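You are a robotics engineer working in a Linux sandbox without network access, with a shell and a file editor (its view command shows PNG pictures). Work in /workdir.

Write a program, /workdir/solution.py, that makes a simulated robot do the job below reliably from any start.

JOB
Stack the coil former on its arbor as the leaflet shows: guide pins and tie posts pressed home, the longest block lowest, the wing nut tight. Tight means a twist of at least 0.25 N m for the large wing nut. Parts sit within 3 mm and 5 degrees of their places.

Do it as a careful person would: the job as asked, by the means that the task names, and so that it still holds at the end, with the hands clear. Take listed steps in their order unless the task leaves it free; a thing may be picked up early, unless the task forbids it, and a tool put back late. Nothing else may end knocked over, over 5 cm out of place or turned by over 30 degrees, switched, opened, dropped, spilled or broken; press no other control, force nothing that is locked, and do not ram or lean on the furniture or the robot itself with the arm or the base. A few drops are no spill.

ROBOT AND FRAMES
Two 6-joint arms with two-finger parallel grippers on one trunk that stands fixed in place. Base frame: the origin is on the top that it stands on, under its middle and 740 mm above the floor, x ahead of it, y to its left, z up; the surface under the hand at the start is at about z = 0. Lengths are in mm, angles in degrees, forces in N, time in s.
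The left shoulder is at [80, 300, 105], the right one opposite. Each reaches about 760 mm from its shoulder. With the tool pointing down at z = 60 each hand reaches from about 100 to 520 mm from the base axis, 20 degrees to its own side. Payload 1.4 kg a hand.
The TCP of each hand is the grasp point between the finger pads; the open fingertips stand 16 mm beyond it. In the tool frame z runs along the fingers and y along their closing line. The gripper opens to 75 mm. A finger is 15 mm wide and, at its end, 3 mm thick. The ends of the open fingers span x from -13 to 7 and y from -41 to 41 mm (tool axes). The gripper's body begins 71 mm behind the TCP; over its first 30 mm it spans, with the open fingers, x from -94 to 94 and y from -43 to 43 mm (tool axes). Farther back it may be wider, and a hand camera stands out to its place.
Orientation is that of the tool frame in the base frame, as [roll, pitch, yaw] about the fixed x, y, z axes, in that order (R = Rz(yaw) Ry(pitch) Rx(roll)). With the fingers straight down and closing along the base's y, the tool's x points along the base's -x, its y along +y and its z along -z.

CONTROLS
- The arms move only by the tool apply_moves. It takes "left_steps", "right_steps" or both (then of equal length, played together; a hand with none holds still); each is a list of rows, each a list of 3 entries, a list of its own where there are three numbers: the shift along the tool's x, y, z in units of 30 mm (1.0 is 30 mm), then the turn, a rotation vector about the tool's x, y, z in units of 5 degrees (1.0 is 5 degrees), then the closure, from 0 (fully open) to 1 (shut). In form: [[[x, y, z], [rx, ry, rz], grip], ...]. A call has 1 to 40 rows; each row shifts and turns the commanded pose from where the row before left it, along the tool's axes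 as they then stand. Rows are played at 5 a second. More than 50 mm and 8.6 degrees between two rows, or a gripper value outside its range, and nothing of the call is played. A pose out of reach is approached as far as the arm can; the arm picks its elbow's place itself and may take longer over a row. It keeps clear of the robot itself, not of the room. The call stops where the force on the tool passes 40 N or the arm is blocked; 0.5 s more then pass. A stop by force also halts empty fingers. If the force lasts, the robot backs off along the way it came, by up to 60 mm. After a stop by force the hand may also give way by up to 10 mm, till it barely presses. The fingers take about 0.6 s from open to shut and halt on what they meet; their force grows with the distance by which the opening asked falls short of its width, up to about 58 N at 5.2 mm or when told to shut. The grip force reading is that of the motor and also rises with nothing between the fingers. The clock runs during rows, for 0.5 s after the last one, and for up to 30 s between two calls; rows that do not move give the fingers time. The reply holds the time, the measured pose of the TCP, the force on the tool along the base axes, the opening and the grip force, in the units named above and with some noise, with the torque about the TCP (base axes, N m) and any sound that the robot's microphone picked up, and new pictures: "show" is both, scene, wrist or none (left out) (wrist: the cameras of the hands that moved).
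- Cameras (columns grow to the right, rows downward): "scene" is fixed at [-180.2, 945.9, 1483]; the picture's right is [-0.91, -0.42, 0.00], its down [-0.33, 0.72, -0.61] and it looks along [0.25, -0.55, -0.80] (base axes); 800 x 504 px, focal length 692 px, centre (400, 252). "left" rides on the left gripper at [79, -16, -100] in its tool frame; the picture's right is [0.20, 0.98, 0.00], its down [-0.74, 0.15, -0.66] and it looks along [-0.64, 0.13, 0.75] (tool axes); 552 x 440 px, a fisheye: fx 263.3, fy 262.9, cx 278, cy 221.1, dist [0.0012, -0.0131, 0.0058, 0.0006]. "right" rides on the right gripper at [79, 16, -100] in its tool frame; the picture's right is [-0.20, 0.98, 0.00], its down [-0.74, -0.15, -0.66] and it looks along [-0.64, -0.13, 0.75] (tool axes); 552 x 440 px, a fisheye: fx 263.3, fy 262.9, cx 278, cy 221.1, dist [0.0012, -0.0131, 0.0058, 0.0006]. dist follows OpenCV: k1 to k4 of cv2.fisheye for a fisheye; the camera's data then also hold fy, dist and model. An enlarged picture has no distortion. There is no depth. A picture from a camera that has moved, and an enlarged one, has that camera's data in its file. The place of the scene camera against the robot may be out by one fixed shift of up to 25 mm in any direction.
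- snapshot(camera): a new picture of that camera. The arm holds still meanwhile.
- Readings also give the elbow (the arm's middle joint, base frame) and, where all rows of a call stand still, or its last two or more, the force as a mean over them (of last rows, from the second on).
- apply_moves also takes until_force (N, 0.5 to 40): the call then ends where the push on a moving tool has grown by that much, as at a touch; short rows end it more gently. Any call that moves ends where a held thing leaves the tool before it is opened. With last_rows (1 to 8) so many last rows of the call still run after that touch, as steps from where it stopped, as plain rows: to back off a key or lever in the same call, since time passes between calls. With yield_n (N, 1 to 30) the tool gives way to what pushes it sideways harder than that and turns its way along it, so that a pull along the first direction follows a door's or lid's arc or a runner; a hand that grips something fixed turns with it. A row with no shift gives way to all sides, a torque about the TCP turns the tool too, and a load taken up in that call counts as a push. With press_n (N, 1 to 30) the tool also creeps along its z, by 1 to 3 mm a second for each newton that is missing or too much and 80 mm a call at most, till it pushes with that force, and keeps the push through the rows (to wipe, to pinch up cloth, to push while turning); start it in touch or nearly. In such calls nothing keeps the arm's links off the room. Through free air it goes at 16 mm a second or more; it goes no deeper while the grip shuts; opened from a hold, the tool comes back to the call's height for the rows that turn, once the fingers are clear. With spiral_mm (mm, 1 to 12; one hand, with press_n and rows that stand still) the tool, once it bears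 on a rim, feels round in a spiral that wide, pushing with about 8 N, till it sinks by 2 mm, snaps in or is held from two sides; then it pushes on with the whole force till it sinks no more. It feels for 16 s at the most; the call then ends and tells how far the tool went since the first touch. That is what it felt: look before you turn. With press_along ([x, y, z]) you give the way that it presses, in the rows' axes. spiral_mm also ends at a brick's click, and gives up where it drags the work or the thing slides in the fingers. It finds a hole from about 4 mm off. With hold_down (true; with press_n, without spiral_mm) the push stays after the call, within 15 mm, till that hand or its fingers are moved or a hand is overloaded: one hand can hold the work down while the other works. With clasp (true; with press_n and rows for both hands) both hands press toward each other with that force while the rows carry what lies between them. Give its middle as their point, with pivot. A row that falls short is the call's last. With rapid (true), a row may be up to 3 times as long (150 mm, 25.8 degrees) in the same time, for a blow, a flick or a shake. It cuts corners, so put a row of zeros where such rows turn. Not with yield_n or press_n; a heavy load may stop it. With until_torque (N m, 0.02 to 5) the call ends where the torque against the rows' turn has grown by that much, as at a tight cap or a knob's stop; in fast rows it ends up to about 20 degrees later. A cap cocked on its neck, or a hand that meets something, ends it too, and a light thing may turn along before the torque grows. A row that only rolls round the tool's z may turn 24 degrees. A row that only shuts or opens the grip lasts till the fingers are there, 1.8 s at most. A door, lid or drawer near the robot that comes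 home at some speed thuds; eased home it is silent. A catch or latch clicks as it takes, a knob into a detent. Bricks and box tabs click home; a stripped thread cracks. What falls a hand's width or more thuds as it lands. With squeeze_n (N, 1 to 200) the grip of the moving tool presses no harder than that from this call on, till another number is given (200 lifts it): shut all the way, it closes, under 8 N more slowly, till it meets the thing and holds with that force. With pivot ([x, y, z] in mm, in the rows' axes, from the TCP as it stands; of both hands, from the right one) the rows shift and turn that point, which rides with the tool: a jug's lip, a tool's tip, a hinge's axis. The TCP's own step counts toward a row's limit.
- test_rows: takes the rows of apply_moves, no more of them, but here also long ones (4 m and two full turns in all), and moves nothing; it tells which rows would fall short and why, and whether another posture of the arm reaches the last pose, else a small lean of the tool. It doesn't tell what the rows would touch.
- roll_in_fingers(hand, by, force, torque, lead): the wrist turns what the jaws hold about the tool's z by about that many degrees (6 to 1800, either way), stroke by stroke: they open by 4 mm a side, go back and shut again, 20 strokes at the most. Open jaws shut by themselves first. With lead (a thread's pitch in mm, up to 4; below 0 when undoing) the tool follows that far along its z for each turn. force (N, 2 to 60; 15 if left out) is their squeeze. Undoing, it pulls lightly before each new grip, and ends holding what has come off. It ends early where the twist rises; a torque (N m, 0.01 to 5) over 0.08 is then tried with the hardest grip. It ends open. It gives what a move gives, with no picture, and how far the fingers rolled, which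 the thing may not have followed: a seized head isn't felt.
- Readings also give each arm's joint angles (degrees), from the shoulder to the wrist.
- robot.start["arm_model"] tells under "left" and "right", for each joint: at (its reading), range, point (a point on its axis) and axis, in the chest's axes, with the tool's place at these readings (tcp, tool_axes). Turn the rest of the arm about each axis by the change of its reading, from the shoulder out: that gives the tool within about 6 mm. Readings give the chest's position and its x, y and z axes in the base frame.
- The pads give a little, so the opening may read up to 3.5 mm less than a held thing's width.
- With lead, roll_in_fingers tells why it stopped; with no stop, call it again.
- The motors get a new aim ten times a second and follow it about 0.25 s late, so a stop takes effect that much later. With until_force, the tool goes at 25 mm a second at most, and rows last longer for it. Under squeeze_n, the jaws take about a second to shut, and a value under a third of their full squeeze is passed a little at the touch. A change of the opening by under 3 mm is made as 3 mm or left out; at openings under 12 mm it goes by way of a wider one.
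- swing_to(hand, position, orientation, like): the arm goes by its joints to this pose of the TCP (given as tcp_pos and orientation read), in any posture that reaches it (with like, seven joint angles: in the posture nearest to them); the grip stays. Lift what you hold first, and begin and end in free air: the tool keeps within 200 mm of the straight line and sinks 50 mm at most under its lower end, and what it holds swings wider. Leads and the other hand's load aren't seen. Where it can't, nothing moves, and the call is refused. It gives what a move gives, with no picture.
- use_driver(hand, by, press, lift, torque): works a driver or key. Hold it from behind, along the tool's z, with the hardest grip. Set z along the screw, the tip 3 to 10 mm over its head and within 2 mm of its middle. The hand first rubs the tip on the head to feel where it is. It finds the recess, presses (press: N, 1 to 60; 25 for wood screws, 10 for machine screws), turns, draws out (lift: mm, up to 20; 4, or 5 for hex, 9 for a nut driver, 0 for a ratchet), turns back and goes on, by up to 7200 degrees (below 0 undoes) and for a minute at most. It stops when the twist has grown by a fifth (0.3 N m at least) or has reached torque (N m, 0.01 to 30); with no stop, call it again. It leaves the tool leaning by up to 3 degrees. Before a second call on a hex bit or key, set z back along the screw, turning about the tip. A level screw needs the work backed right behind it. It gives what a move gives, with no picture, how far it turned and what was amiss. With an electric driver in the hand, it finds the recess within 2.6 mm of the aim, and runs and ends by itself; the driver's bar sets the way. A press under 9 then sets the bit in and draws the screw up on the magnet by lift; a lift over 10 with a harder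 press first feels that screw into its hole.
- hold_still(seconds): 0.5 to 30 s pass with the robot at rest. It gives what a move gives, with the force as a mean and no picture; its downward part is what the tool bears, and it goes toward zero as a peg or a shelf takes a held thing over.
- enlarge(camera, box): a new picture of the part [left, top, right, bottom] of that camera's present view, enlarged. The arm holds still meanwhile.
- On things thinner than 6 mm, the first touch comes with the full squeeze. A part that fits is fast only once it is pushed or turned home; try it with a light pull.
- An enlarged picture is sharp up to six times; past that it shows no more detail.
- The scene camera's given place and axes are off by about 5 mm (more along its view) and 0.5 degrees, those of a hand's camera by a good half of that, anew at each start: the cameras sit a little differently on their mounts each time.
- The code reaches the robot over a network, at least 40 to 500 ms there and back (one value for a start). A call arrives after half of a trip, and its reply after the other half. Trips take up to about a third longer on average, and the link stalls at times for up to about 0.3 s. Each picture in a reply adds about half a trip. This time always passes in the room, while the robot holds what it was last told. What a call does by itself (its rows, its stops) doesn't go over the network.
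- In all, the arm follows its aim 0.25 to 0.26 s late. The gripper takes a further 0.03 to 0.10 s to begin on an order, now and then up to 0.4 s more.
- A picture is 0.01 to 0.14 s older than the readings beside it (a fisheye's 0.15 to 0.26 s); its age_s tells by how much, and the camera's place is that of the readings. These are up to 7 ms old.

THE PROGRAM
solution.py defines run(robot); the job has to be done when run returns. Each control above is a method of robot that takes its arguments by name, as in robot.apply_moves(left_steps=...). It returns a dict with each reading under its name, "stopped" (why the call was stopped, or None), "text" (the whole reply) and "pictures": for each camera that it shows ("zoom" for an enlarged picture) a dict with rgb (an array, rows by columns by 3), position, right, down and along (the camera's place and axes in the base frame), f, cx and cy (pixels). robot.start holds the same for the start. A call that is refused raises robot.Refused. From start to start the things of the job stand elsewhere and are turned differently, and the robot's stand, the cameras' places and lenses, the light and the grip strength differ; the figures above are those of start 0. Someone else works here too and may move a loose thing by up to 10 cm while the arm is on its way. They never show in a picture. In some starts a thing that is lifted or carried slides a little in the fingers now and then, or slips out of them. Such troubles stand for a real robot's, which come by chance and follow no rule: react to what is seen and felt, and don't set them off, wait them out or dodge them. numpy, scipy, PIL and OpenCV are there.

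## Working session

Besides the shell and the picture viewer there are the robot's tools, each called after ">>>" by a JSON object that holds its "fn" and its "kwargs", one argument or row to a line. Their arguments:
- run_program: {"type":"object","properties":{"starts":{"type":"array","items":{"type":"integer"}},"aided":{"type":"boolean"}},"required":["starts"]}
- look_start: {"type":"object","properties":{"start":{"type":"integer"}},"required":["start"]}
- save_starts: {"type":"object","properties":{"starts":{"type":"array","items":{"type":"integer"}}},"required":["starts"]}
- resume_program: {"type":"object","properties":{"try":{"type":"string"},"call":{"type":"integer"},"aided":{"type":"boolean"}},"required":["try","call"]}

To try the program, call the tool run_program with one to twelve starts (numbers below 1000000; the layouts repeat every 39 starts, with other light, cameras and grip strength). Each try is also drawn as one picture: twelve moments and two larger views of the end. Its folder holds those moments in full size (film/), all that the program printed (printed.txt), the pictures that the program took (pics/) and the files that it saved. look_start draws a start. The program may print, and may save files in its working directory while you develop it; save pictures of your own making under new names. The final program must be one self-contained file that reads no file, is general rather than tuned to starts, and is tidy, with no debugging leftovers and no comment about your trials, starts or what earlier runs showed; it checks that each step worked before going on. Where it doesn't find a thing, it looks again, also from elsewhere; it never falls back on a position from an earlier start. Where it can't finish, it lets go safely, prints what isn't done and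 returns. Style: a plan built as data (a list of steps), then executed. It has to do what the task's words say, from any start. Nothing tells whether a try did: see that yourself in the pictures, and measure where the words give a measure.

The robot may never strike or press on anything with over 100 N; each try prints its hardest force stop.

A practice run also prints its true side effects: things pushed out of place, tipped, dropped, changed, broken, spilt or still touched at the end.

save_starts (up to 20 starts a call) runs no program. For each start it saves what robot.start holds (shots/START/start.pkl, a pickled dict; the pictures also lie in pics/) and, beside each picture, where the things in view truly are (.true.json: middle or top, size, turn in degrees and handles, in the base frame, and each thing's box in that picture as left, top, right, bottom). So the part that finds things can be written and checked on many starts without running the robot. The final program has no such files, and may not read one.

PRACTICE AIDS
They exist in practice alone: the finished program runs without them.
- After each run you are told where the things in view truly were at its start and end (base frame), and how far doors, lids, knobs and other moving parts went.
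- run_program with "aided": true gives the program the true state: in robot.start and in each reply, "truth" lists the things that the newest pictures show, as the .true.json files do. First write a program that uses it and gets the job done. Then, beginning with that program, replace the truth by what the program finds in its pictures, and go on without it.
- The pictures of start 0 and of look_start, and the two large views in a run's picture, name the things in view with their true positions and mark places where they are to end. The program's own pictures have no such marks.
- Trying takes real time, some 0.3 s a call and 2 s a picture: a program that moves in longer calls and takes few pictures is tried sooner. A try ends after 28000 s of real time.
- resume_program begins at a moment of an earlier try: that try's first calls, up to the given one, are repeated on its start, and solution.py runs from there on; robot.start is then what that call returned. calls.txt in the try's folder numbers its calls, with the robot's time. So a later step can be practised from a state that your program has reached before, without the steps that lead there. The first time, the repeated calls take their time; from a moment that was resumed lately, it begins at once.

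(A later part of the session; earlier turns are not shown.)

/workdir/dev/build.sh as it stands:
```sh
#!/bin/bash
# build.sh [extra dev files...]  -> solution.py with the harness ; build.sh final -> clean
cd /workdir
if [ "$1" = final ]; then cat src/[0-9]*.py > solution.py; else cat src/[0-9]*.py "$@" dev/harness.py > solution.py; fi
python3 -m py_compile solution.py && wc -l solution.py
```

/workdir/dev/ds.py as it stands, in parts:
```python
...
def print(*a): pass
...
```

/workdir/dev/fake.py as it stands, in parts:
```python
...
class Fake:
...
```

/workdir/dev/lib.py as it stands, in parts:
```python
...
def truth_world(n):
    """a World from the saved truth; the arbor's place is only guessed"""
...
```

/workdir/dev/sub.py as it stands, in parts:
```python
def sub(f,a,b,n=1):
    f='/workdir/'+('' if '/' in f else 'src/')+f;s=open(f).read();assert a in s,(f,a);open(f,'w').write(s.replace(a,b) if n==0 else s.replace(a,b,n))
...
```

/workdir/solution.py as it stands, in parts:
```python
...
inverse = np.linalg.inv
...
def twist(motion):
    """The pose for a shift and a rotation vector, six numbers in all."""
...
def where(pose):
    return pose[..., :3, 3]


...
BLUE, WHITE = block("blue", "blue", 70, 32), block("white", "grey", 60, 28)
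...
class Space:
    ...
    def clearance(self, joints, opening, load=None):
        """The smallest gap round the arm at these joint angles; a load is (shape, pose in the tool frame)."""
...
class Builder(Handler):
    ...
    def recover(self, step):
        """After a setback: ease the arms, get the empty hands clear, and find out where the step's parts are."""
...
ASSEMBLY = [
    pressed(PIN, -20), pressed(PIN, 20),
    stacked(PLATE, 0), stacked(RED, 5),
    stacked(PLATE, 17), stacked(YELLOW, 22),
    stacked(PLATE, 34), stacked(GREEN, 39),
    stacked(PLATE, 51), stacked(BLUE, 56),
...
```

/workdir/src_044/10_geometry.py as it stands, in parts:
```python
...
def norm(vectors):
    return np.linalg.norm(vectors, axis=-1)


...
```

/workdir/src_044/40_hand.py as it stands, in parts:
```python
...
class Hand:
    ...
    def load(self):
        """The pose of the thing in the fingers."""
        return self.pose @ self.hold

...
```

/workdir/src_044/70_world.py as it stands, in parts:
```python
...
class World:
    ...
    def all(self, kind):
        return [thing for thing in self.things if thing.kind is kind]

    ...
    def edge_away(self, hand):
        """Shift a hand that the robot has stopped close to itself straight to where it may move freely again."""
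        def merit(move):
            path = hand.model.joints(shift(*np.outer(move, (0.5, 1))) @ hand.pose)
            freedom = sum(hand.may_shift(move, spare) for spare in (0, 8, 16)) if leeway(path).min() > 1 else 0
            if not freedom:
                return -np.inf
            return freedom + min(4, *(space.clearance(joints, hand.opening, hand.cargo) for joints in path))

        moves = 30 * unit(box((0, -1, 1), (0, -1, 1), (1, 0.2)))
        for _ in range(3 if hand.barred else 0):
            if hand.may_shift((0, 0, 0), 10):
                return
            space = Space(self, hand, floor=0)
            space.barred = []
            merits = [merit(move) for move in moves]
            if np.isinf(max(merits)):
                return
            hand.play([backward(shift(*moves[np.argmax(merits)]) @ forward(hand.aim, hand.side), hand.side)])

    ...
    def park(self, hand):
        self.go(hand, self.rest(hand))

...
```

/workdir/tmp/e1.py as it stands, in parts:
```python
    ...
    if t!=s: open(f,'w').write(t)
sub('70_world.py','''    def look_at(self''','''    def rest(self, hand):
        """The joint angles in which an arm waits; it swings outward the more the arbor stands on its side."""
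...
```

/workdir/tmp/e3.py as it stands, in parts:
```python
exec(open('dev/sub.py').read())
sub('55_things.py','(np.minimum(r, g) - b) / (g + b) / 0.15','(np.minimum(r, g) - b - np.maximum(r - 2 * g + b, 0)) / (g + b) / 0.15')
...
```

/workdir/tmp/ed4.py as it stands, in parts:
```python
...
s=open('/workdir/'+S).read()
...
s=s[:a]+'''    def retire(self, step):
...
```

```bash
cd /workdir; tail -n 12 runs/043_start587/notes.txt | cut -c1-200; tail -n 12 runs/043_start623/notes.txt | cut -c1-200; rm -f tmp/EXPERIMENT tmp/STOP; dev/build.sh final; mkdir -p src_044; cp src/*.py src_044/; cp solution.py tmp/solution_044.py; python3 -m pyflakes solution.py 2>&1 | head; df -h /workdir | tail -1
```

```text
10 25s more [162.  42.  27.] [-0.5  0.9 -1.  -0.9  0.7 -0.7] True calls 1 wall 1.0
13 28s SB the left arm was stopped: out of reach
13 28s more apply_moves left hand out of reach, approached as far as the arm can: row 2 (row 2: the arm would meet the robot's body; short by 4.0 mm and 0.0 degrees) left joi
13 28s more swing_to 
13 28s more swing_to 
13 28s more [161.  40.  27.] [-0.1  0.  -0.  -0.1 -0.  -0.1] True calls 3 wall 2.6
14 31s lift [161.  42.  54.] [ 0.1 -0.9 -1.3  1.  -0.   0.1] True calls 1 wall 1.3
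71 48s edge [189.  46.  60.] [-0.5 -0.8 -1.2 -0.8 -0.8 -0.9] True calls 57 wall 12.6
73 51s free [189.  48. 113.] [-0.1 -0.8 -1.3  0.9 -0.6 -0.5] True calls 2 wall 1.8
73 51s freeR [189.  48. 113.] [-0.1 -0.8 -1.3  0.9 -0.6 -0.5] True calls 0 wall 0.0
73 51s parkR [189.  48. 113.] [-0.1 -0.8 -1.3  0.9 -0.6 -0.5] True calls 0 wall 0.0
74 55s park [248. 301. 355.] [ 0.9 -0.5 -0.4  0.9  0.6  0. ] True calls 1 wall 2.1
15 24s lift [ 259. -239.   42.] [-0.2 -0.  -0.   0.  -0.1  0.1] False calls 3 wall 1.7
17 25s REFUSED swing_to it found no way there; nothing moved
18 26s SB the left arm was stopped: out of reach
18 26s lift apply_moves left hand out of reach, approached as far as the arm can: row 1 (row 1: the arm would meet the other arm; short by 26.0 mm and 2.0 degrees) left joint
18 26s lift swing_to REFUSED it found no way there; nothing moved
18 26s lift swing_to 
18 26s lift [ 259. -239.   42.] [ 0. -0. -0.  0.  0.  0.] False calls 3 wall 1.6
75 32s edge [ 258. -210.   30.] [-0.1 -2.5  1.2 -0.9 -0.  -0.8] False calls 57 wall 9.7
76 32s free [ 258. -210.   30.] [-0.1 -2.5  1.2 -0.9 -0.  -0.8] False calls 1 wall 0.1
76 32s freeR [ 258. -210.   30.] [-0.1 -2.5  1.2 -0.9 -0.  -0.8] False calls 0 wall 0.0
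77 35s parkR [ 258. -210.   30.] [-0.1 -2.5  1.2 -0.9 -0.  -0.8] False calls 1 wall 1.4
79 41s park [253. 298. 350.] [-0.1 -0.1  0.   0.  -0.2 -0. ] True calls 2 wall 4.1
2418 solution.py
python3.13: No module named pyflakes
/dev/vda        252G   12G   70G  14% /
```

```bash
cd /workdir; export OMP_NUM_THREADS=1; cat > tmp/ed.py <<'E'
exec(open('dev/sub.py').read())
sub('70_world.py','''            return freedom + min(4, *(space.clearance(joints, hand.opening, hand.cargo) for joints in path))
''','''            gap = min(space.clearance(joints, hand.opening, hand.cargo) for joints in path)
            return freedom + min(gap, 4) + move[Z] / 8
''')
sub('70_world.py','(1, 0.2)))','(1, 0.4)))')
E
python3 tmp/ed.py; awk 'length>120' src/*.py
cat > tmp/t8.py <<'E'
exec(open('/workdir/dev/lib.py').read());exec(open('/workdir/dev/fake.py').read())
def test_rows(s,left_steps):
    T=s.T['left']
    for a,b,g in left_steps:
        T=T@twist(np.r_[np.array(a)*30,np.array(b)*5])
        if T[1,3]<s.lim: return dict(text='left hand would fall short: row 1')
    return dict(text='every row is in reach')
Fake.test_rows=test_rows
for held in (0,1):
    W=truth_world(2);h=W.hands[0];h.robot.lim=h.reading[1,3]-1;h.barred.append(h.joints)
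    if held: h.held=W.all(WHITE)[0];h.hold=inverse(WHITE.grips[0])
    a=where(h.reading).copy();W.setbacks=1;W.recover(ASSEMBLY[11]);print(a,where(h.reading))
    W.park(h);print(where(h.reading))
E
python3 tmp/t8.py && dev/build.sh final && cp src/*.py src_044/ && cp solution.py tmp/solution_044.py; ls tmp/EXPERIMENT tmp/STOP; grep -n "open(\|import os\|pickle" solution.py
```

```text
[397.3 294.5 114. ] [397.97 315.74 141.4 ]
[222.38 392.41 267.07]
[397.3 294.5 114. ] [397.3  315.71 135.21]
[221.8  396.27 268.94]
2419 solution.py
1048:        def is_open(a, b):
1061:                if (a, b) not in checked and not is_open(nodes[a], nodes[b]):
ls: cannot access 'tmp/EXPERIMENT': No such file or directory
ls: cannot access 'tmp/STOP': No such file or directory
```

>>> {"fn": "run_program", "kwargs": {
  "starts": [625,626,633,637,639,641,643,647,651,655,656,662]
}}

```text
start 625: the program ran to its end; ended at 1467 s after 611 calls; force stops 0; side effects: none; picture: runs/044_start625/film.png
truly, at the start (base frame, mm): cheek plate middle [292.0, 361.0, 17.0], turned -16.0 degrees; red former block middle [396.0, -403.0, 6.0], turned -94.0 degrees; cheek plate middle [269.0, 277.0, 17.0], turned -16.0 degrees; yellow former block middle [505.0, -294.0, 6.0], turned -68.0 degrees; cheek plate middle [245.0, 192.0, 17.0], turned -16.0 degrees; green former block middle [453.0, -175.0, 6.0], turned 133.0 degrees; cheek plate middle [427.0, 323.0, 17.0], turned -16.0 degrees; blue former block middle [298.0, -450.0, 6.0], turned 56.0 degrees; cheek plate middle [404.0, 239.0, 17.0], turned -16.0 degrees; white former block middle [257.0, -217.0, 6.0], turned 20.0 degrees; cheek plate middle [380.0, 154.0, 17.0], turned -16.0 degrees; guide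 pin middle [332.0, -260.0, 59.0], turned -98.0 degrees; guide pin middle [382.0, -267.0, 59.0], turned -98.0 degrees; brass tie post middle [530.0, 98.0, 7.0], turned -171.0 degrees; brass tie post middle [244.0, -14.0, 7.0], turned 4.0 degrees; large wing nut middle [501.0, -10.0, 11.0], turned -96.0 degrees
truly, at the end (base frame, mm): cheek plate middle [385.0, -35.0, 50.0], turned -93.0 degrees; red former block middle [385.0, -35.0, 59.0], turned 88.0 degrees; cheek plate middle [385.0, -35.0, 135.0], turned 87.0 degrees; yellow former block middle [385.0, -35.0, 76.0], turned 87.0 degrees; cheek plate middle [385.0, -35.0, 118.0], turned 87.0 degrees; green former block middle [385.0, -35.0, 93.0], turned 86.0 degrees; cheek plate middle [385.0, -35.0, 84.0], turned -93.0 degrees; blue former block middle [385.0, -35.0, 110.0], turned -93.0 degrees; cheek plate middle [385.0, -35.0, 67.0], turned -93.0 degrees; white former block middle [385.0, -35.0, 127.0], turned 87.0 degrees; cheek plate middle [385.0, -35.0, 101.0], turned -93.0 degrees; guide pin middle [384.0, -55.0, 93.0], turned -108.0 degrees; brass tie post middle [389.0, 35.0, 58.0], turned 123.0 degrees; brass tie post middle [381.0, -105.0, 58.0], turned -92.0 degrees; large wing nut middle [385.0, -35.0, 156.0], turned -31.0 degrees; pin block middle [359.0, -263.0, 15.0], turned -98.0 degrees
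Setback: the fingers did not close well on the wing nut.
Setback: the right arm was stopped: stopped in row 13 (right hand): the held thing left the tool; the commanded pose is now the measured one.
Setback: the yellow block is no longer where it was.
The coil former is stacked and its nut is tight.

start 626: the program ran to its end; ended at 1249 s after 528 calls; force stops 0; side effects: none; picture: runs/044_start626/film.png
truly, at the start (base frame, mm): cheek plate middle [288.0, 420.0, 17.0], turned 21.0 degrees; red former block middle [128.0, -102.0, 6.0], turned -137.0 degrees; cheek plate middle [319.0, 338.0, 17.0], turned 21.0 degrees; yellow former block middle [464.0, 103.0, 6.0], turned -104.0 degrees; cheek plate middle [351.0, 256.0, 17.0], turned 21.0 degrees; green former block middle [274.0, -394.0, 6.0], turned 49.0 degrees; cheek plate middle [418.0, 471.0, 17.0], turned 21.0 degrees; blue former block middle [440.0, -247.0, 6.0], turned -152.0 degrees; cheek plate middle [450.0, 389.0, 17.0], turned 21.0 degrees; white former block middle [164.0, 56.0, 6.0], turned -13.0 degrees; cheek plate middle [482.0, 307.0, 17.0], turned 21.0 degrees; guide pin middle [476.0, -67.0, 59.0], turned -122.0 degrees; guide pin middle [518.0, -93.0, 59.0], turned -122.0 degrees; brass tie post middle [269.0, -119.0, 7.0], turned 27.0 degrees; brass tie post middle [154.0, -194.0, 7.0], turned -98.0 degrees; large wing nut middle [463.0, 4.0, 11.0], turned 13.0 degrees
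truly, at the end (base frame, mm): cheek plate middle [385.0, 65.0, 50.0], turned -93.0 degrees; red former block middle [385.0, 65.0, 59.0], turned -93.0 degrees; cheek plate middle [385.0, 65.0, 67.0], turned -93.0 degrees; yellow former block middle [385.0, 65.0, 76.0], turned -93.0 degrees; cheek plate middle [385.0, 65.0, 84.0], turned -93.0 degrees; green former block middle [385.0, 65.0, 93.0], turned 87.0 degrees; cheek plate middle [385.0, 65.0, 101.0], turned -93.0 degrees; blue former block middle [385.0, 65.0, 110.0], turned -93.0 degrees; cheek plate middle [385.0, 65.0, 118.0], turned -94.0 degrees; white former block middle [385.0, 65.0, 127.0], turned -93.0 degrees; cheek plate middle [385.0, 65.0, 135.0], turned -93.0 degrees; guide pin middle [384.0, 45.0, 92.0], turned -62.0 degrees; guide pin middle [386.0, 85.0, 92.0], turned -170.0 degrees; brass tie post middle [381.0, -5.0, 58.0], turned -81.0 degrees; brass tie post middle [389.0, 135.0, 58.0], turned 84.0 degrees; large wing nut middle [385.0, 65.0, 156.0], turned -84.0 degrees
Setback: the guide pin lies otherwise than it did.
The coil former is stacked and its nut is tight.

start 633: the program ran to its end; ended at 1546 s after 624 calls; force stops 0; side effects: none; picture: runs/044_start633/film.png
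truly, at the start (base frame, mm): cheek plate middle [340.0, 221.0, 17.0], turned 4.0 degrees; red former block middle [279.0, -330.0, 6.0], turned 69.0 degrees; cheek plate middle [347.0, 133.0, 17.0], turned 4.0 degrees; yellow former block middle [442.0, -609.0, 6.0], turned 38.0 degrees; cheek plate middle [353.0, 46.0, 17.0], turned 4.0 degrees; green former block middle [457.0, -113.0, 6.0], turned -76.0 degrees; cheek plate middle [480.0, 231.0, 17.0], turned 4.0 degrees; blue former block middle [173.0, -159.0, 6.0], turned 105.0 degrees; cheek plate middle [486.0, 144.0, 17.0], turned 4.0 degrees; white former block middle [475.0, -254.0, 6.0], turned 126.0 degrees; cheek plate middle [493.0, 56.0, 17.0], turned 4.0 degrees; guide pin middle [433.0, -346.0, 59.0], turned -79.0 degrees; guide pin middle [482.0, -337.0, 59.0], turned -79.0 degrees; brass tie post middle [335.0, -187.0, 7.0], turned 84.0 degrees; brass tie post middle [330.0, -414.0, 7.0], turned 158.0 degrees; large wing nut middle [183.0, 118.0, 11.0], turned 140.0 degrees
truly, at the end (base frame, mm): cheek plate middle [385.0, -135.0, 101.0], turned 87.0 degrees; cheek plate middle [385.0, -135.0, 67.0], turned 87.0 degrees; cheek plate middle [385.0, -135.0, 50.0], turned 88.0 degrees; cheek plate middle [385.0, -135.0, 135.0], turned 86.0 degrees; cheek plate middle [385.0, -135.0, 118.0], turned 87.0 degrees; cheek plate middle [385.0, -135.0, 84.0], turned 87.0 degrees; guide pin middle [384.0, -155.0, 92.0], turned -78.0 degrees; brass tie post middle [381.0, -205.0, 58.0], turned -83.0 degrees; large wing nut middle [385.0, -135.0, 156.0], turned -39.0 degrees; post block middle [280.0, -190.0, 8.0], turned -90.0 degrees; pin block middle [461.0, -342.0, 15.0], turned -80.0 degrees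; former arbor middle [385.0, -135.0, 86.0], turned -93.0 degrees; ribbed plate rest middle [417.0, 137.0, 7.0], turned -86.0 degrees
Setback: the green block is no longer where it was.
Setback: the tie post lies otherwise than it did.
The coil former is stacked and its nut is tight.

start 637: the program ran to its end; ended at 1740 s after 740 calls; force stops 0; side effects: none; picture: runs/044_start637/film.png
truly, at the start (base frame, mm): cheek plate middle [205.0, 337.0, 17.0], turned -1.0 degrees; red former block middle [266.0, -448.0, 6.0], turned 67.0 degrees; cheek plate middle [203.0, 249.0, 17.0], turned -1.0 degrees; yellow former block middle [382.0, 15.0, 6.0], turned -178.0 degrees; cheek plate middle [201.0, 161.0, 17.0], turned -1.0 degrees; green former block middle [373.0, -441.0, 6.0], turned 43.0 degrees; cheek plate middle [345.0, 334.0, 17.0], turned -1.0 degrees; cheek plate middle [343.0, 246.0, 17.0], turned -1.0 degrees; white former block middle [256.0, -328.0, 6.0], turned -81.0 degrees; cheek plate middle [341.0, 158.0, 17.0], turned -1.0 degrees; guide pin middle [324.0, -224.0, 59.0], turned -124.0 degrees; guide pin middle [366.0, -252.0, 59.0], turned -124.0 degrees; brass tie post middle [185.0, -240.0, 7.0], turned 25.0 degrees; brass tie post middle [126.0, 71.0, 7.0], turned 98.0 degrees; large wing nut middle [63.0, 121.0, 11.0], turned 13.0 degrees; pin block middle [346.0, -238.0, 15.0], turned -124.0 degrees
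truly, at the end (base frame, mm): cheek plate middle [285.0, -35.0, 118.0], turned -93.0 degrees; cheek plate middle [285.0, -35.0, 135.0], turned -94.0 degrees; yellow former block middle [285.0, -35.0, 76.0], turned -93.0 degrees; cheek plate middle [285.0, -35.0, 84.0], turned -93.0 degrees; green former block middle [285.0, -35.0, 93.0], turned 87.0 degrees; cheek plate middle [285.0, -35.0, 101.0], turned -93.0 degrees; blue former block middle [285.0, -35.0, 110.0], turned -94.0 degrees; cheek plate middle [285.0, -35.0, 67.0], turned -93.0 degrees; white former block middle [285.0, -35.0, 127.0], turned -93.0 degrees; cheek plate middle [285.0, -35.0, 50.0], turned -93.0 degrees; guide pin middle [284.0, -55.0, 92.0], turned -49.0 degrees; brass tie post middle [289.0, 35.0, 58.0], turned -120.0 degrees; large wing nut middle [285.0, -35.0, 156.0], turned 175.0 degrees; pin block middle [349.0, -236.0, 15.0], turned -123.0 degrees; ribbed plate rest middle [273.0, 239.0, 7.0], turned -91.0 degrees; post block middle [179.0, -90.0, 8.0], turned -91.0 degrees
Setback: the right arm was stopped: stopped in row 7 (right hand): the held thing left the tool; the commanded pose is now the measured one.
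Setback: the tie post does not snap in.
Setback: the right hand is not where it should push.
Setback: the right hand is not where it should push.
Setback: the right arm was stopped: stopped in row 30 (right hand): the held thing left the tool; the commanded pose is now the measured one.
The coil former is stacked and its nut is tight.

start 639: the program ran to its end; ended at 1735 s after 659 calls; force stops 0; side effects: none; picture: runs/044_start639/film.png
truly, at the start (base frame, mm): cheek plate middle [181.0, 397.0, 17.0], turned 12.0 degrees; red former block middle [175.0, -422.0, 6.0], turned 159.0 degrees; cheek plate middle [200.0, 311.0, 17.0], turned 12.0 degrees; yellow former block middle [487.0, -356.0, 6.0], turned -57.0 degrees; cheek plate middle [218.0, 226.0, 17.0], turned 12.0 degrees; green former block middle [424.0, -30.0, 6.0], turned -172.0 degrees; cheek plate middle [318.0, 426.0, 17.0], turned 12.0 degrees; blue former block middle [54.0, -151.0, 6.0], turned 23.0 degrees; cheek plate middle [337.0, 340.0, 17.0], turned 12.0 degrees; white former block middle [258.0, -232.0, 6.0], turned -13.0 degrees; cheek plate middle [355.0, 255.0, 17.0], turned 12.0 degrees; guide pin middle [384.0, -169.0, 59.0], turned -121.0 degrees; guide pin middle [426.0, -195.0, 59.0], turned -121.0 degrees; brass tie post middle [159.0, -23.0, 7.0], turned -124.0 degrees; brass tie post middle [281.0, -125.0, 7.0], turned 66.0 degrees; large wing nut middle [442.0, -103.0, 11.0], turned -94.0 degrees
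truly, at the end (base frame, mm): cheek plate middle [335.0, 15.0, 118.0], turned -93.0 degrees; red former block middle [335.0, 15.0, 59.0], turned -93.0 degrees; cheek plate middle [335.0, 15.0, 135.0], turned -94.0 degrees; cheek plate middle [335.0, 15.0, 101.0], turned -94.0 degrees; green former block middle [335.0, 15.0, 93.0], turned -94.0 degrees; cheek plate middle [335.0, 15.0, 50.0], turned -94.0 degrees; blue former block middle [335.0, 15.0, 110.0], turned 87.0 degrees; cheek plate middle [335.0, 15.0, 67.0], turned -93.0 degrees; white former block middle [335.0, 15.0, 127.0], turned 85.0 degrees; cheek plate middle [335.0, 15.0, 84.0], turned -93.0 degrees; guide pin middle [334.0, -5.0, 92.0], turned -49.0 degrees; guide pin middle [336.0, 35.0, 92.0], turned -125.0 degrees; brass tie post middle [331.0, -55.0, 58.0], turned -86.0 degrees; large wing nut middle [335.0, 15.0, 156.0], turned -56.0 degrees; ribbed plate rest middle [267.0, 324.0, 7.0], turned -78.0 degrees; pin block middle [408.0, -180.0, 15.0], turned -121.0 degrees
Setback: the right arm was stopped: stopped in row 7 (right hand): the held thing left the tool; the commanded pose is now the measured one.
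Setback: the left arm was stopped: stopped in row 19 (left hand): the held thing left the tool; the commanded pose is now the measured one.
Setback: the tie post lies otherwise than it did.
The coil former is stacked and its nut is tight.

start 641: the program ran to its end; ended at 1395 s after 581 calls; force stops 0; side effects: none; picture: runs/044_start641/film.png
truly, at the start (base frame, mm): cheek plate middle [364.0, 351.0, 17.0], turned -1.0 degrees; red former block middle [483.0, -78.0, 6.0], turned 5.0 degrees; cheek plate middle [362.0, 263.0, 17.0], turned -1.0 degrees; yellow former block middle [530.0, -286.0, 6.0], turned 20.0 degrees; cheek plate middle [360.0, 176.0, 17.0], turned -1.0 degrees; green former block middle [387.0, -208.0, 6.0], turned 67.0 degrees; cheek plate middle [504.0, 348.0, 17.0], turned -1.0 degrees; blue former block middle [166.0, -182.0, 6.0], turned 104.0 degrees; cheek plate middle [502.0, 260.0, 17.0], turned -1.0 degrees; white former block middle [281.0, -264.0, 6.0], turned -114.0 degrees; cheek plate middle [500.0, 172.0, 17.0], turned -1.0 degrees; guide pin middle [453.0, -175.0, 59.0], turned -85.0 degrees; guide pin middle [503.0, -171.0, 59.0], turned -85.0 degrees; brass tie post middle [259.0, 67.0, 7.0], turned -47.0 degrees; brass tie post middle [236.0, 208.0, 7.0], turned -159.0 degrees; large wing nut middle [188.0, 26.0, 11.0], turned 145.0 degrees
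truly, at the end (base frame, mm): cheek plate middle [385.0, 15.0, 67.0], turned -94.0 degrees; red former block middle [385.0, 15.0, 59.0], turned -94.0 degrees; cheek plate middle [385.0, 15.0, 50.0], turned -94.0 degrees; yellow former block middle [385.0, 15.0, 76.0], turned 86.0 degrees; cheek plate middle [385.0, 15.0, 84.0], turned -94.0 degrees; green former block middle [385.0, 15.0, 93.0], turned 86.0 degrees; cheek plate middle [385.0, 15.0, 118.0], turned -96.0 degrees; blue former block middle [385.0, 15.0, 110.0], turned 85.0 degrees; cheek plate middle [385.0, 15.0, 101.0], turned -94.0 degrees; white former block middle [385.0, 15.0, 127.0], turned -96.0 degrees; cheek plate middle [385.0, 15.0, 135.0], turned -96.0 degrees; guide pin middle [384.0, -5.0, 92.0], turned -64.0 degrees; guide pin middle [387.0, 35.0, 92.0], turned -138.0 degrees; brass tie post middle [389.0, 85.0, 58.0], turned 86.0 degrees; brass tie post middle [381.0, -55.0, 58.0], turned -83.0 degrees; large wing nut middle [385.0, 15.0, 156.0], turned -64.0 degrees
Setback: the right arm was stopped: stopped in row 7 (right hand): the held thing left the tool; the commanded pose is now the measured one.
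The coil former is stacked and its nut is tight.

start 643: the program ran to its end; ended at 1337 s after 583 calls; force stops 0; side effects: none; picture: runs/044_start643/film.png
truly, at the start (base frame, mm): cheek plate middle [230.0, 381.0, 17.0], turned 0.0 degrees; red former block middle [385.0, -399.0, 6.0], turned 141.0 degrees; cheek plate middle [230.0, 293.0, 17.0], turned 0.0 degrees; yellow former block middle [279.0, -171.0, 6.0], turned -14.0 degrees; cheek plate middle [230.0, 206.0, 17.0], turned 0.0 degrees; green former block middle [473.0, -260.0, 6.0], turned 167.0 degrees; cheek plate middle [370.0, 382.0, 17.0], turned 0.0 degrees; blue former block middle [270.0, -334.0, 6.0], turned 86.0 degrees; cheek plate middle [370.0, 294.0, 17.0], turned 0.0 degrees; white former block middle [55.0, -82.0, 6.0], turned -172.0 degrees; cheek plate middle [370.0, 206.0, 17.0], turned 0.0 degrees; guide pin middle [376.0, -172.0, 59.0], turned -108.0 degrees; guide pin middle [423.0, -188.0, 59.0], turned -108.0 degrees; brass tie post middle [375.0, -16.0, 7.0], turned -125.0 degrees; brass tie post middle [435.0, -44.0, 7.0], turned 39.0 degrees; large wing nut middle [95.0, 87.0, 11.0], turned -169.0 degrees
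truly, at the end (base frame, mm): cheek plate middle [285.0, 15.0, 135.0], turned -94.0 degrees; red former block middle [285.0, 15.0, 59.0], turned -93.0 degrees; cheek plate middle [285.0, 15.0, 118.0], turned -93.0 degrees; yellow former block middle [285.0, 15.0, 76.0], turned 87.0 degrees; cheek plate middle [285.0, 15.0, 84.0], turned -93.0 degrees; green former block middle [285.0, 15.0, 93.0], turned -94.0 degrees; cheek plate middle [285.0, 15.0, 101.0], turned -94.0 degrees; blue former block middle [285.0, 15.0, 110.0], turned -93.0 degrees; cheek plate middle [285.0, 15.0, 50.0], turned -93.0 degrees; white former block middle [285.0, 15.0, 127.0], turned -93.0 degrees; cheek plate middle [285.0, 15.0, 67.0], turned -93.0 degrees; guide pin middle [284.0, -5.0, 92.0], turned 10.0 degrees; guide pin middle [286.0, 35.0, 92.0], turned 145.0 degrees; brass tie post middle [289.0, 85.0, 58.0], turned 112.0 degrees; brass tie post middle [281.0, -55.0, 58.0], turned -86.0 degrees; large wing nut middle [285.0, 15.0, 156.0], turned 149.0 degrees
Setback: the left arm was stopped: stopped in row 13 (left hand): the held thing left the tool; the commanded pose is now the measured one.
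Setback: the left arm was stopped: stopped in row 7 (left hand): the held thing left the tool; the commanded pose is now the measured one.
The coil former is stacked and its nut is tight.

start 647: the program ran to its end; ended at 1352 s after 575 calls; force stops 0; side effects: none; picture: runs/044_start647/film.png
truly, at the start (base frame, mm): cheek plate middle [272.0, 350.0, 17.0], turned 3.0 degrees; red former block middle [110.0, -99.0, 6.0], turned -5.0 degrees; cheek plate middle [276.0, 262.0, 17.0], turned 3.0 degrees; yellow former block middle [190.0, -230.0, 6.0], turned 117.0 degrees; cheek plate middle [280.0, 175.0, 17.0], turned 3.0 degrees; green former block middle [483.0, -326.0, 6.0], turned -99.0 degrees; cheek plate middle [411.0, 357.0, 17.0], turned 3.0 degrees; blue former block middle [398.0, -266.0, 6.0], turned 56.0 degrees; cheek plate middle [416.0, 269.0, 17.0], turned 3.0 degrees; white former block middle [423.0, 63.0, 6.0], turned -86.0 degrees; cheek plate middle [420.0, 182.0, 17.0], turned 3.0 degrees; guide pin middle [308.0, -161.0, 59.0], turned -103.0 degrees; guide pin middle [357.0, -172.0, 59.0], turned -103.0 degrees; brass tie post middle [152.0, 91.0, 7.0], turned 37.0 degrees; brass tie post middle [211.0, -327.0, 7.0], turned -1.0 degrees; large wing nut middle [410.0, -23.0, 11.0], turned 29.0 degrees
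truly, at the end (base frame, mm): cheek plate middle [335.0, 15.0, 135.0], turned -93.0 degrees; cheek plate middle [335.0, 15.0, 118.0], turned -93.0 degrees; cheek plate middle [335.0, 15.0, 50.0], turned -93.0 degrees; green former block middle [335.0, 15.0, 93.0], turned -93.0 degrees; cheek plate middle [335.0, 15.0, 101.0], turned -93.0 degrees; blue former block middle [335.0, 15.0, 110.0], turned 87.0 degrees; cheek plate middle [335.0, 15.0, 84.0], turned -93.0 degrees; white former block middle [335.0, 15.0, 127.0], turned -94.0 degrees; cheek plate middle [335.0, 15.0, 67.0], turned -93.0 degrees; guide pin middle [334.0, -5.0, 92.0], turned -49.0 degrees; brass tie post middle [331.0, -55.0, 58.0], turned -87.0 degrees; brass tie post middle [339.0, 85.0, 58.0], turned 72.0 degrees; large wing nut middle [335.0, 15.0, 156.0], turned 133.0 degrees; ribbed plate rest middle [346.0, 266.0, 7.0], turned -87.0 degrees; pin block middle [336.0, -163.0, 15.0], turned -103.0 degrees; post block middle [230.0, -40.0, 8.0], turned -90.0 degrees
Setback: the guide pin lies otherwise than it did.
Setback: the guide pin lies otherwise than it did.
Setback: the wing nut is no longer where it was.
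The coil former is stacked and its nut is tight.

start 651: the program ran to its end; ended at 1518 s after 737 calls; force stops 0; side effects: none; picture: runs/044_start651/film.png
truly, at the start (base frame, mm): cheek plate middle [310.0, 370.0, 17.0], turned -18.0 degrees; red former block middle [638.0, -283.0, 6.0], turned -113.0 degrees; cheek plate middle [284.0, 286.0, 17.0], turned -18.0 degrees; yellow former block middle [270.0, -258.0, 6.0], turned -171.0 degrees; cheek plate middle [258.0, 203.0, 17.0], turned -18.0 degrees; green former block middle [514.0, 24.0, 6.0], turned 125.0 degrees; cheek plate middle [444.0, 328.0, 17.0], turned -18.0 degrees; blue former block middle [223.0, -453.0, 6.0], turned 128.0 degrees; cheek plate middle [417.0, 244.0, 17.0], turned -18.0 degrees; white former block middle [140.0, -94.0, 6.0], turned 116.0 degrees; cheek plate middle [391.0, 161.0, 17.0], turned -18.0 degrees; guide pin middle [463.0, -117.0, 59.0], turned -100.0 degrees; guide pin middle [512.0, -126.0, 59.0], turned -100.0 degrees; brass tie post middle [169.0, 57.0, 7.0], turned -174.0 degrees; brass tie post middle [339.0, -357.0, 7.0], turned -63.0 degrees; large wing nut middle [210.0, -31.0, 11.0], turned -177.0 degrees
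truly, at the end (base frame, mm): cheek plate middle [385.0, -35.0, 50.0], turned -93.0 degrees; red former block middle [385.0, -35.0, 59.0], turned 86.0 degrees; cheek plate middle [385.0, -35.0, 135.0], turned 83.0 degrees; yellow former block middle [385.0, -35.0, 76.0], turned -94.0 degrees; cheek plate middle [385.0, -35.0, 118.0], turned 83.0 degrees; green former block middle [385.0, -35.0, 93.0], turned 85.0 degrees; cheek plate middle [385.0, -35.0, 67.0], turned -94.0 degrees; blue former block middle [385.0, -35.0, 110.0], turned -96.0 degrees; cheek plate middle [385.0, -35.0, 84.0], turned -95.0 degrees; white former block middle [385.0, -35.0, 127.0], turned 83.0 degrees; cheek plate middle [385.0, -35.0, 101.0], turned -95.0 degrees; guide pin middle [383.0, -55.0, 92.0], turned -62.0 degrees; brass tie post middle [389.0, 35.0, 58.0], turned 90.0 degrees; brass tie post middle [381.0, -105.0, 58.0], turned -95.0 degrees; large wing nut middle [385.0, -35.0, 156.0], turned 7.0 degrees; ribbed plate rest middle [351.0, 265.0, 7.0], turned -108.0 degrees
Setback: the fingers did not close well on the red block.
Setback: the green block is no longer where it was.
Setback: the white block was not got into a good grip.
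Setback: the left arm did not get where it was sent.
Setback: the wing nut does not show on the arbor.
Setback: the wing nut does not show on the arbor.
Setback: the wing nut does not show on the arbor.
Setback: the wing nut does not show on the arbor.
Setback: the wing nut does not show on the arbor.
Setback: the wing nut does not show on the arbor.
Setback: the wing nut does not show on the arbor.
The coil former is stacked and its nut is tight.

start 655: the program ran to its end; ended at 1572 s after 728 calls; force stops 0; side effects: none; picture: runs/044_start655/film.png
truly, at the start (base frame, mm): cheek plate middle [337.0, 356.0, 17.0], turned 4.0 degrees; red former block middle [217.0, -474.0, 6.0], turned -110.0 degrees; cheek plate middle [344.0, 269.0, 17.0], turned 4.0 degrees; yellow former block middle [174.0, -106.0, 6.0], turned -170.0 degrees; cheek plate middle [351.0, 181.0, 17.0], turned 4.0 degrees; green former block middle [567.0, -428.0, 6.0], turned -118.0 degrees; cheek plate middle [477.0, 367.0, 17.0], turned 4.0 degrees; blue former block middle [381.0, -439.0, 6.0], turned 110.0 degrees; cheek plate middle [484.0, 279.0, 17.0], turned 4.0 degrees; white former block middle [266.0, -340.0, 6.0], turned 125.0 degrees; cheek plate middle [491.0, 192.0, 17.0], turned 4.0 degrees; guide pin middle [323.0, -202.0, 59.0], turned -106.0 degrees; guide pin middle [371.0, -216.0, 59.0], turned -106.0 degrees; brass tie post middle [152.0, -25.0, 7.0], turned -88.0 degrees; brass tie post middle [427.0, -273.0, 7.0], turned -119.0 degrees; large wing nut middle [147.0, 220.0, 11.0], turned -116.0 degrees
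truly, at the end (base frame, mm): cheek plate middle [385.0, -35.0, 50.0], turned -93.0 degrees; red former block middle [385.0, -35.0, 59.0], turned 87.0 degrees; cheek plate middle [385.0, -35.0, 67.0], turned -93.0 degrees; yellow former block middle [385.0, -35.0, 76.0], turned -93.0 degrees; cheek plate middle [385.0, -35.0, 84.0], turned -93.0 degrees; green former block middle [385.0, -35.0, 93.0], turned -93.0 degrees; cheek plate middle [385.0, -35.0, 118.0], turned -93.0 degrees; blue former block middle [385.0, -35.0, 110.0], turned -93.0 degrees; cheek plate middle [385.0, -35.0, 101.0], turned -93.0 degrees; white former block middle [385.0, -35.0, 127.0], turned 86.0 degrees; cheek plate middle [385.0, -35.0, 135.0], turned -93.0 degrees; guide pin middle [384.0, -55.0, 92.0], turned -64.0 degrees; guide pin middle [386.0, -15.0, 92.0], turned -125.0 degrees; brass tie post middle [389.0, 35.0, 58.0], turned 102.0 degrees; brass tie post middle [381.0, -105.0, 58.0], turned -85.0 degrees; large wing nut middle [385.0, -35.0, 156.0], turned -16.0 degrees
The coil former is stacked and its nut is tight.

start 656: the program ran to its end; ended at 1660 s after 744 calls; force stops 0; side effects: none; picture: runs/044_start656/film.png
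truly, at the start (base frame, mm): cheek plate middle [200.0, 396.0, 17.0], turned 4.0 degrees; red former block middle [421.0, -367.0, 6.0], turned -25.0 degrees; cheek plate middle [205.0, 308.0, 17.0], turned 4.0 degrees; yellow former block middle [121.0, -13.0, 6.0], turned -88.0 degrees; cheek plate middle [211.0, 221.0, 17.0], turned 4.0 degrees; green former block middle [524.0, -236.0, 6.0], turned 144.0 degrees; cheek plate middle [340.0, 405.0, 17.0], turned 4.0 degrees; blue former block middle [182.0, -308.0, 6.0], turned 47.0 degrees; cheek plate middle [345.0, 317.0, 17.0], turned 4.0 degrees; white former block middle [255.0, 67.0, 6.0], turned 140.0 degrees; cheek plate middle [350.0, 229.0, 17.0], turned 4.0 degrees; guide pin middle [291.0, -116.0, 59.0], turned -81.0 degrees; guide pin middle [341.0, -108.0, 59.0], turned -81.0 degrees; brass tie post middle [411.0, 49.0, 7.0], turned -123.0 degrees; brass tie post middle [366.0, -280.0, 7.0], turned 173.0 degrees; large wing nut middle [432.0, -73.0, 11.0], turned 119.0 degrees
truly, at the end (base frame, mm): cheek plate middle [335.0, 15.0, 118.0], turned -96.0 degrees; red former block middle [335.0, 15.0, 59.0], turned 86.0 degrees; cheek plate middle [335.0, 15.0, 135.0], turned -97.0 degrees; yellow former block middle [335.0, 15.0, 76.0], turned -95.0 degrees; cheek plate middle [335.0, 15.0, 101.0], turned -95.0 degrees; green former block middle [335.0, 15.0, 93.0], turned -95.0 degrees; cheek plate middle [335.0, 15.0, 67.0], turned -95.0 degrees; blue former block middle [335.0, 15.0, 110.0], turned -95.0 degrees; cheek plate middle [335.0, 15.0, 50.0], turned -93.0 degrees; white former block middle [335.0, 15.0, 127.0], turned 83.0 degrees; cheek plate middle [335.0, 15.0, 84.0], turned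 -95.0 degrees; guide pin middle [334.0, -5.0, 92.0], turned -48.0 degrees; brass tie post middle [339.0, 85.0, 58.0], turned -30.0 degrees; brass tie post middle [331.0, -55.0, 58.0], turned -75.0 degrees; large wing nut middle [335.0, 15.0, 156.0], turned 135.0 degrees; ribbed plate rest middle [275.0, 313.0, 7.0], turned -86.0 degrees
Setback: the guide pin lies otherwise than it did.
Setback: the plate lies otherwise than it did.
Setback: the left arm was stopped: stopped in row 9 (left hand): the held thing left the tool; the commanded pose is now the measured one.
Setback: the white block was not got into a good grip.
Setback: the tie post is no longer where it was.
Setback: the left arm was stopped: stopped in row 31 (left hand): the held thing left the tool; the commanded pose is now the measured one.
Setback: the left arm was stopped: stopped in row 12 (left hand): the held thing left the tool; the commanded pose is now the measured one.
The coil former is stacked and its nut is tight.

start 662: the program ran to its end; ended at 2005 s after 755 calls; force stops 0; side effects: none; picture: runs/044_start662/film.png
truly, at the start (base frame, mm): cheek plate middle [319.0, 545.0, 17.0], turned -5.0 degrees; red former block middle [498.0, -168.0, 6.0], turned -44.0 degrees; cheek plate middle [312.0, 458.0, 17.0], turned -5.0 degrees; yellow former block middle [432.0, -274.0, 6.0], turned -21.0 degrees; cheek plate middle [304.0, 370.0, 17.0], turned -5.0 degrees; green former block middle [356.0, -30.0, 6.0], turned 65.0 degrees; cheek plate middle [459.0, 533.0, 17.0], turned -5.0 degrees; blue former block middle [202.0, -115.0, 6.0], turned 130.0 degrees; cheek plate middle [451.0, 445.0, 17.0], turned -5.0 degrees; white former block middle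 [266.0, -217.0, 6.0], turned -40.0 degrees; cheek plate middle [443.0, 358.0, 17.0], turned -5.0 degrees; guide pin middle [455.0, 64.0, 59.0], turned -98.0 degrees; guide pin middle [505.0, 56.0, 59.0], turned -98.0 degrees; brass tie post middle [248.0, 268.0, 7.0], turned -39.0 degrees; brass tie post middle [319.0, 138.0, 6.0], turned -48.0 degrees; large wing nut middle [133.0, 10.0, 11.0], turned -175.0 degrees
truly, at the end (base frame, mm): cheek plate middle [385.0, 165.0, 67.0], turned -95.0 degrees; cheek plate middle [385.0, 165.0, 50.0], turned -93.0 degrees; cheek plate middle [385.0, 165.0, 84.0], turned -95.0 degrees; cheek plate middle [385.0, 165.0, 118.0], turned -96.0 degrees; cheek plate middle [385.0, 165.0, 135.0], turned -97.0 degrees; white former block middle [385.0, 165.0, 127.0], turned -97.0 degrees; cheek plate middle [385.0, 165.0, 101.0], turned -97.0 degrees; guide pin middle [383.0, 145.0, 92.0], turned -63.0 degrees; guide pin middle [387.0, 185.0, 93.0], turned -174.0 degrees; brass tie post middle [381.0, 95.0, 58.0], turned -106.0 degrees; brass tie post middle [389.0, 235.0, 58.0], turned -103.0 degrees; large wing nut middle [385.0, 165.0, 156.0], turned -43.0 degrees; ribbed plate rest middle [381.0, 451.0, 7.0], turned -95.0 degrees; former arbor middle [385.0, 165.0, 86.0], turned -93.0 degrees; post block middle [275.0, 112.0, 8.0], turned -84.0 degrees
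Setback: the left arm was stopped: stopped in row 7 (left hand): the held thing left the tool; the commanded pose is now the measured one.
Setback: the left arm was stopped: stopped in row 6 (left hand): the held thing left the tool; the commanded pose is now the measured one.
Setback: the part does not lie where it can be gripped.
Setback: the left arm was stopped: stopped in row 8 (left hand): the held thing left the tool; the commanded pose is now the measured one.
The coil former is stacked and its nut is tight.
```

```bash
cd /workdir; cmp solution.py tmp/solution_044.py && echo same; ls runs/044_start651/film; python3 -c "
import cv2;print(cv2.imread('runs/044_start651/film.png').shape)"; for s in 625 626 633 637 639 641 643 647 651 655 656 662; do echo -n "$s:$(grep -c 'left the tool\|slipped' runs/044_start$s/printed.txt) "; done
```

```text
same
00_0s.png
01_56s.png
02_106s.png
03_159s.png
04_240s.png
05_344s.png
06_537s.png
07_749s.png
08_974s.png
09_1142s.png
10_1336s.png
11_1518s.png
(1000, 1280, 3)
625:1 626:0 633:0 637:2 639:2 641:1 643:2 647:0 651:0 655:0 656:3 662:3 
```

View /workdir/runs/044_start651/film.png

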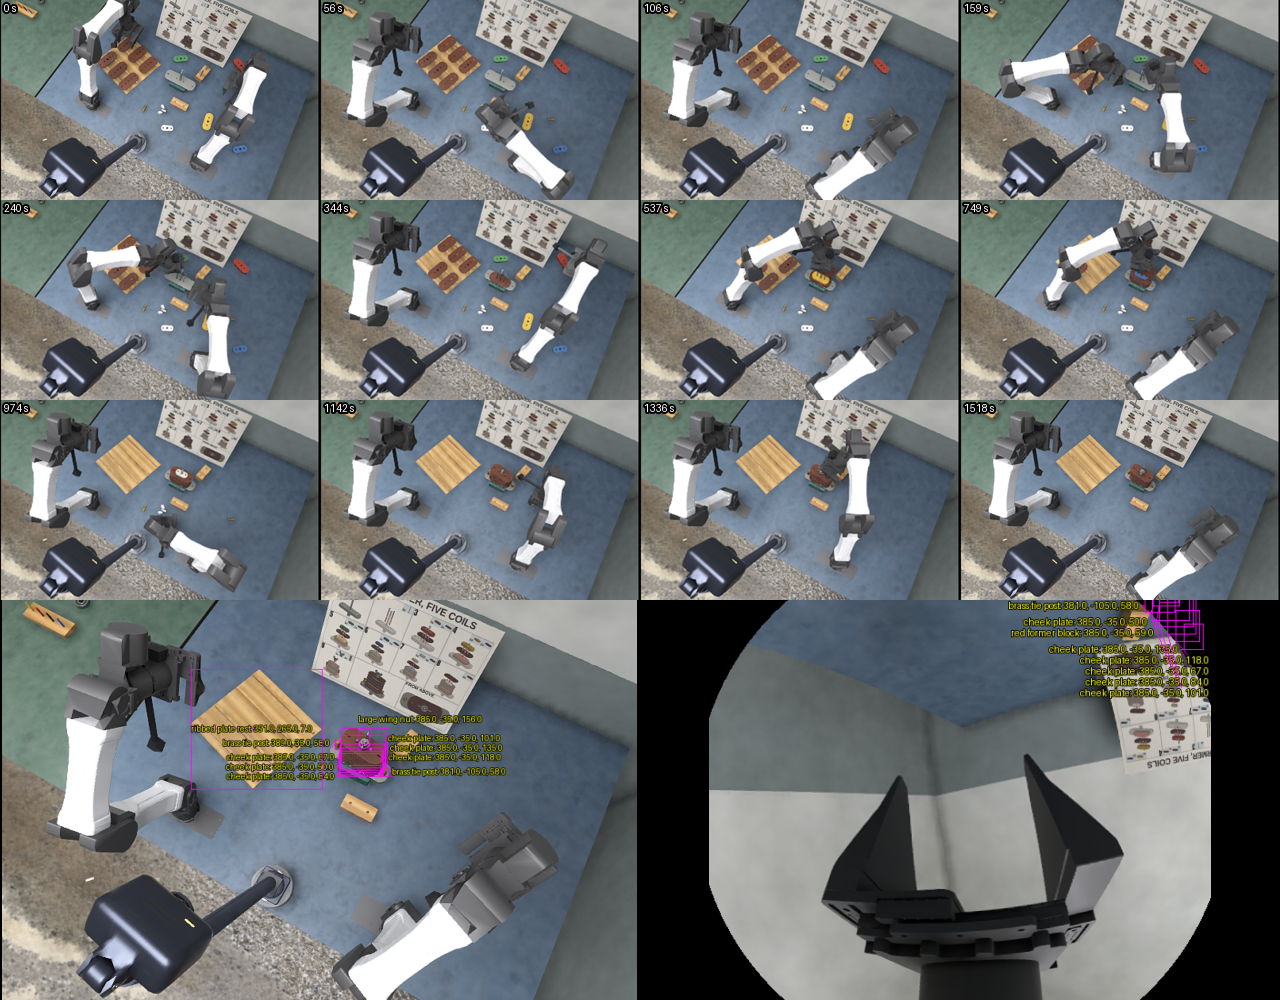

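```bash
cd /workdir; export OMP_NUM_THREADS=1; cat > tmp/v.py <<'E'
import glob,json,cv2,numpy as np,os
A={625:(385,-35),626:(385,65),633:(385,-135),637:(285,-35),639:(335,15),641:(385,15),643:(285,15),647:(335,15),651:(385,-35),655:(385,-35),656:(335,15),662:(385,165)}
num=lambda f:int(os.path.basename(f).split('_')[0])
def tile(f,t,s=380):
    im=cv2.resize(cv2.imread(f),(s,s),interpolation=cv2.INTER_AREA);cv2.putText(im,t,(5,22),0,.7,(0,255,255),2);return im
T=[]
for s,(x,y) in A.items():
    fs=sorted(glob.glob(f'runs/044_start{s}/pics/*_zoom.json'),key=num);best=None
    for f in fs[::-1]:
        p=json.load(open(f));d=np.array([x,y,100])-p['position'];d/=np.linalg.norm(d)
        if d[2]>-.62 and d@p['along']>.955: best=f;break
    T.append(tile(best[:-4]+'png',f'{s} #{num(best)}'))
cv2.imwrite('tmp/s.png',np.vstack([np.hstack(T[i:i+4]) for i in (0,4,8)]))
fs=sorted(glob.glob('runs/044_start651/pics/*.png'),key=num)[-72:]
T=[tile(f,str(num(f)),160) for f in fs]
cv2.imwrite('tmp/s2.png',np.vstack([np.hstack(T[i:i+12]) for i in range(0,72,12)]))
E
python3 tmp/v.py
```

```text
(no output)
```

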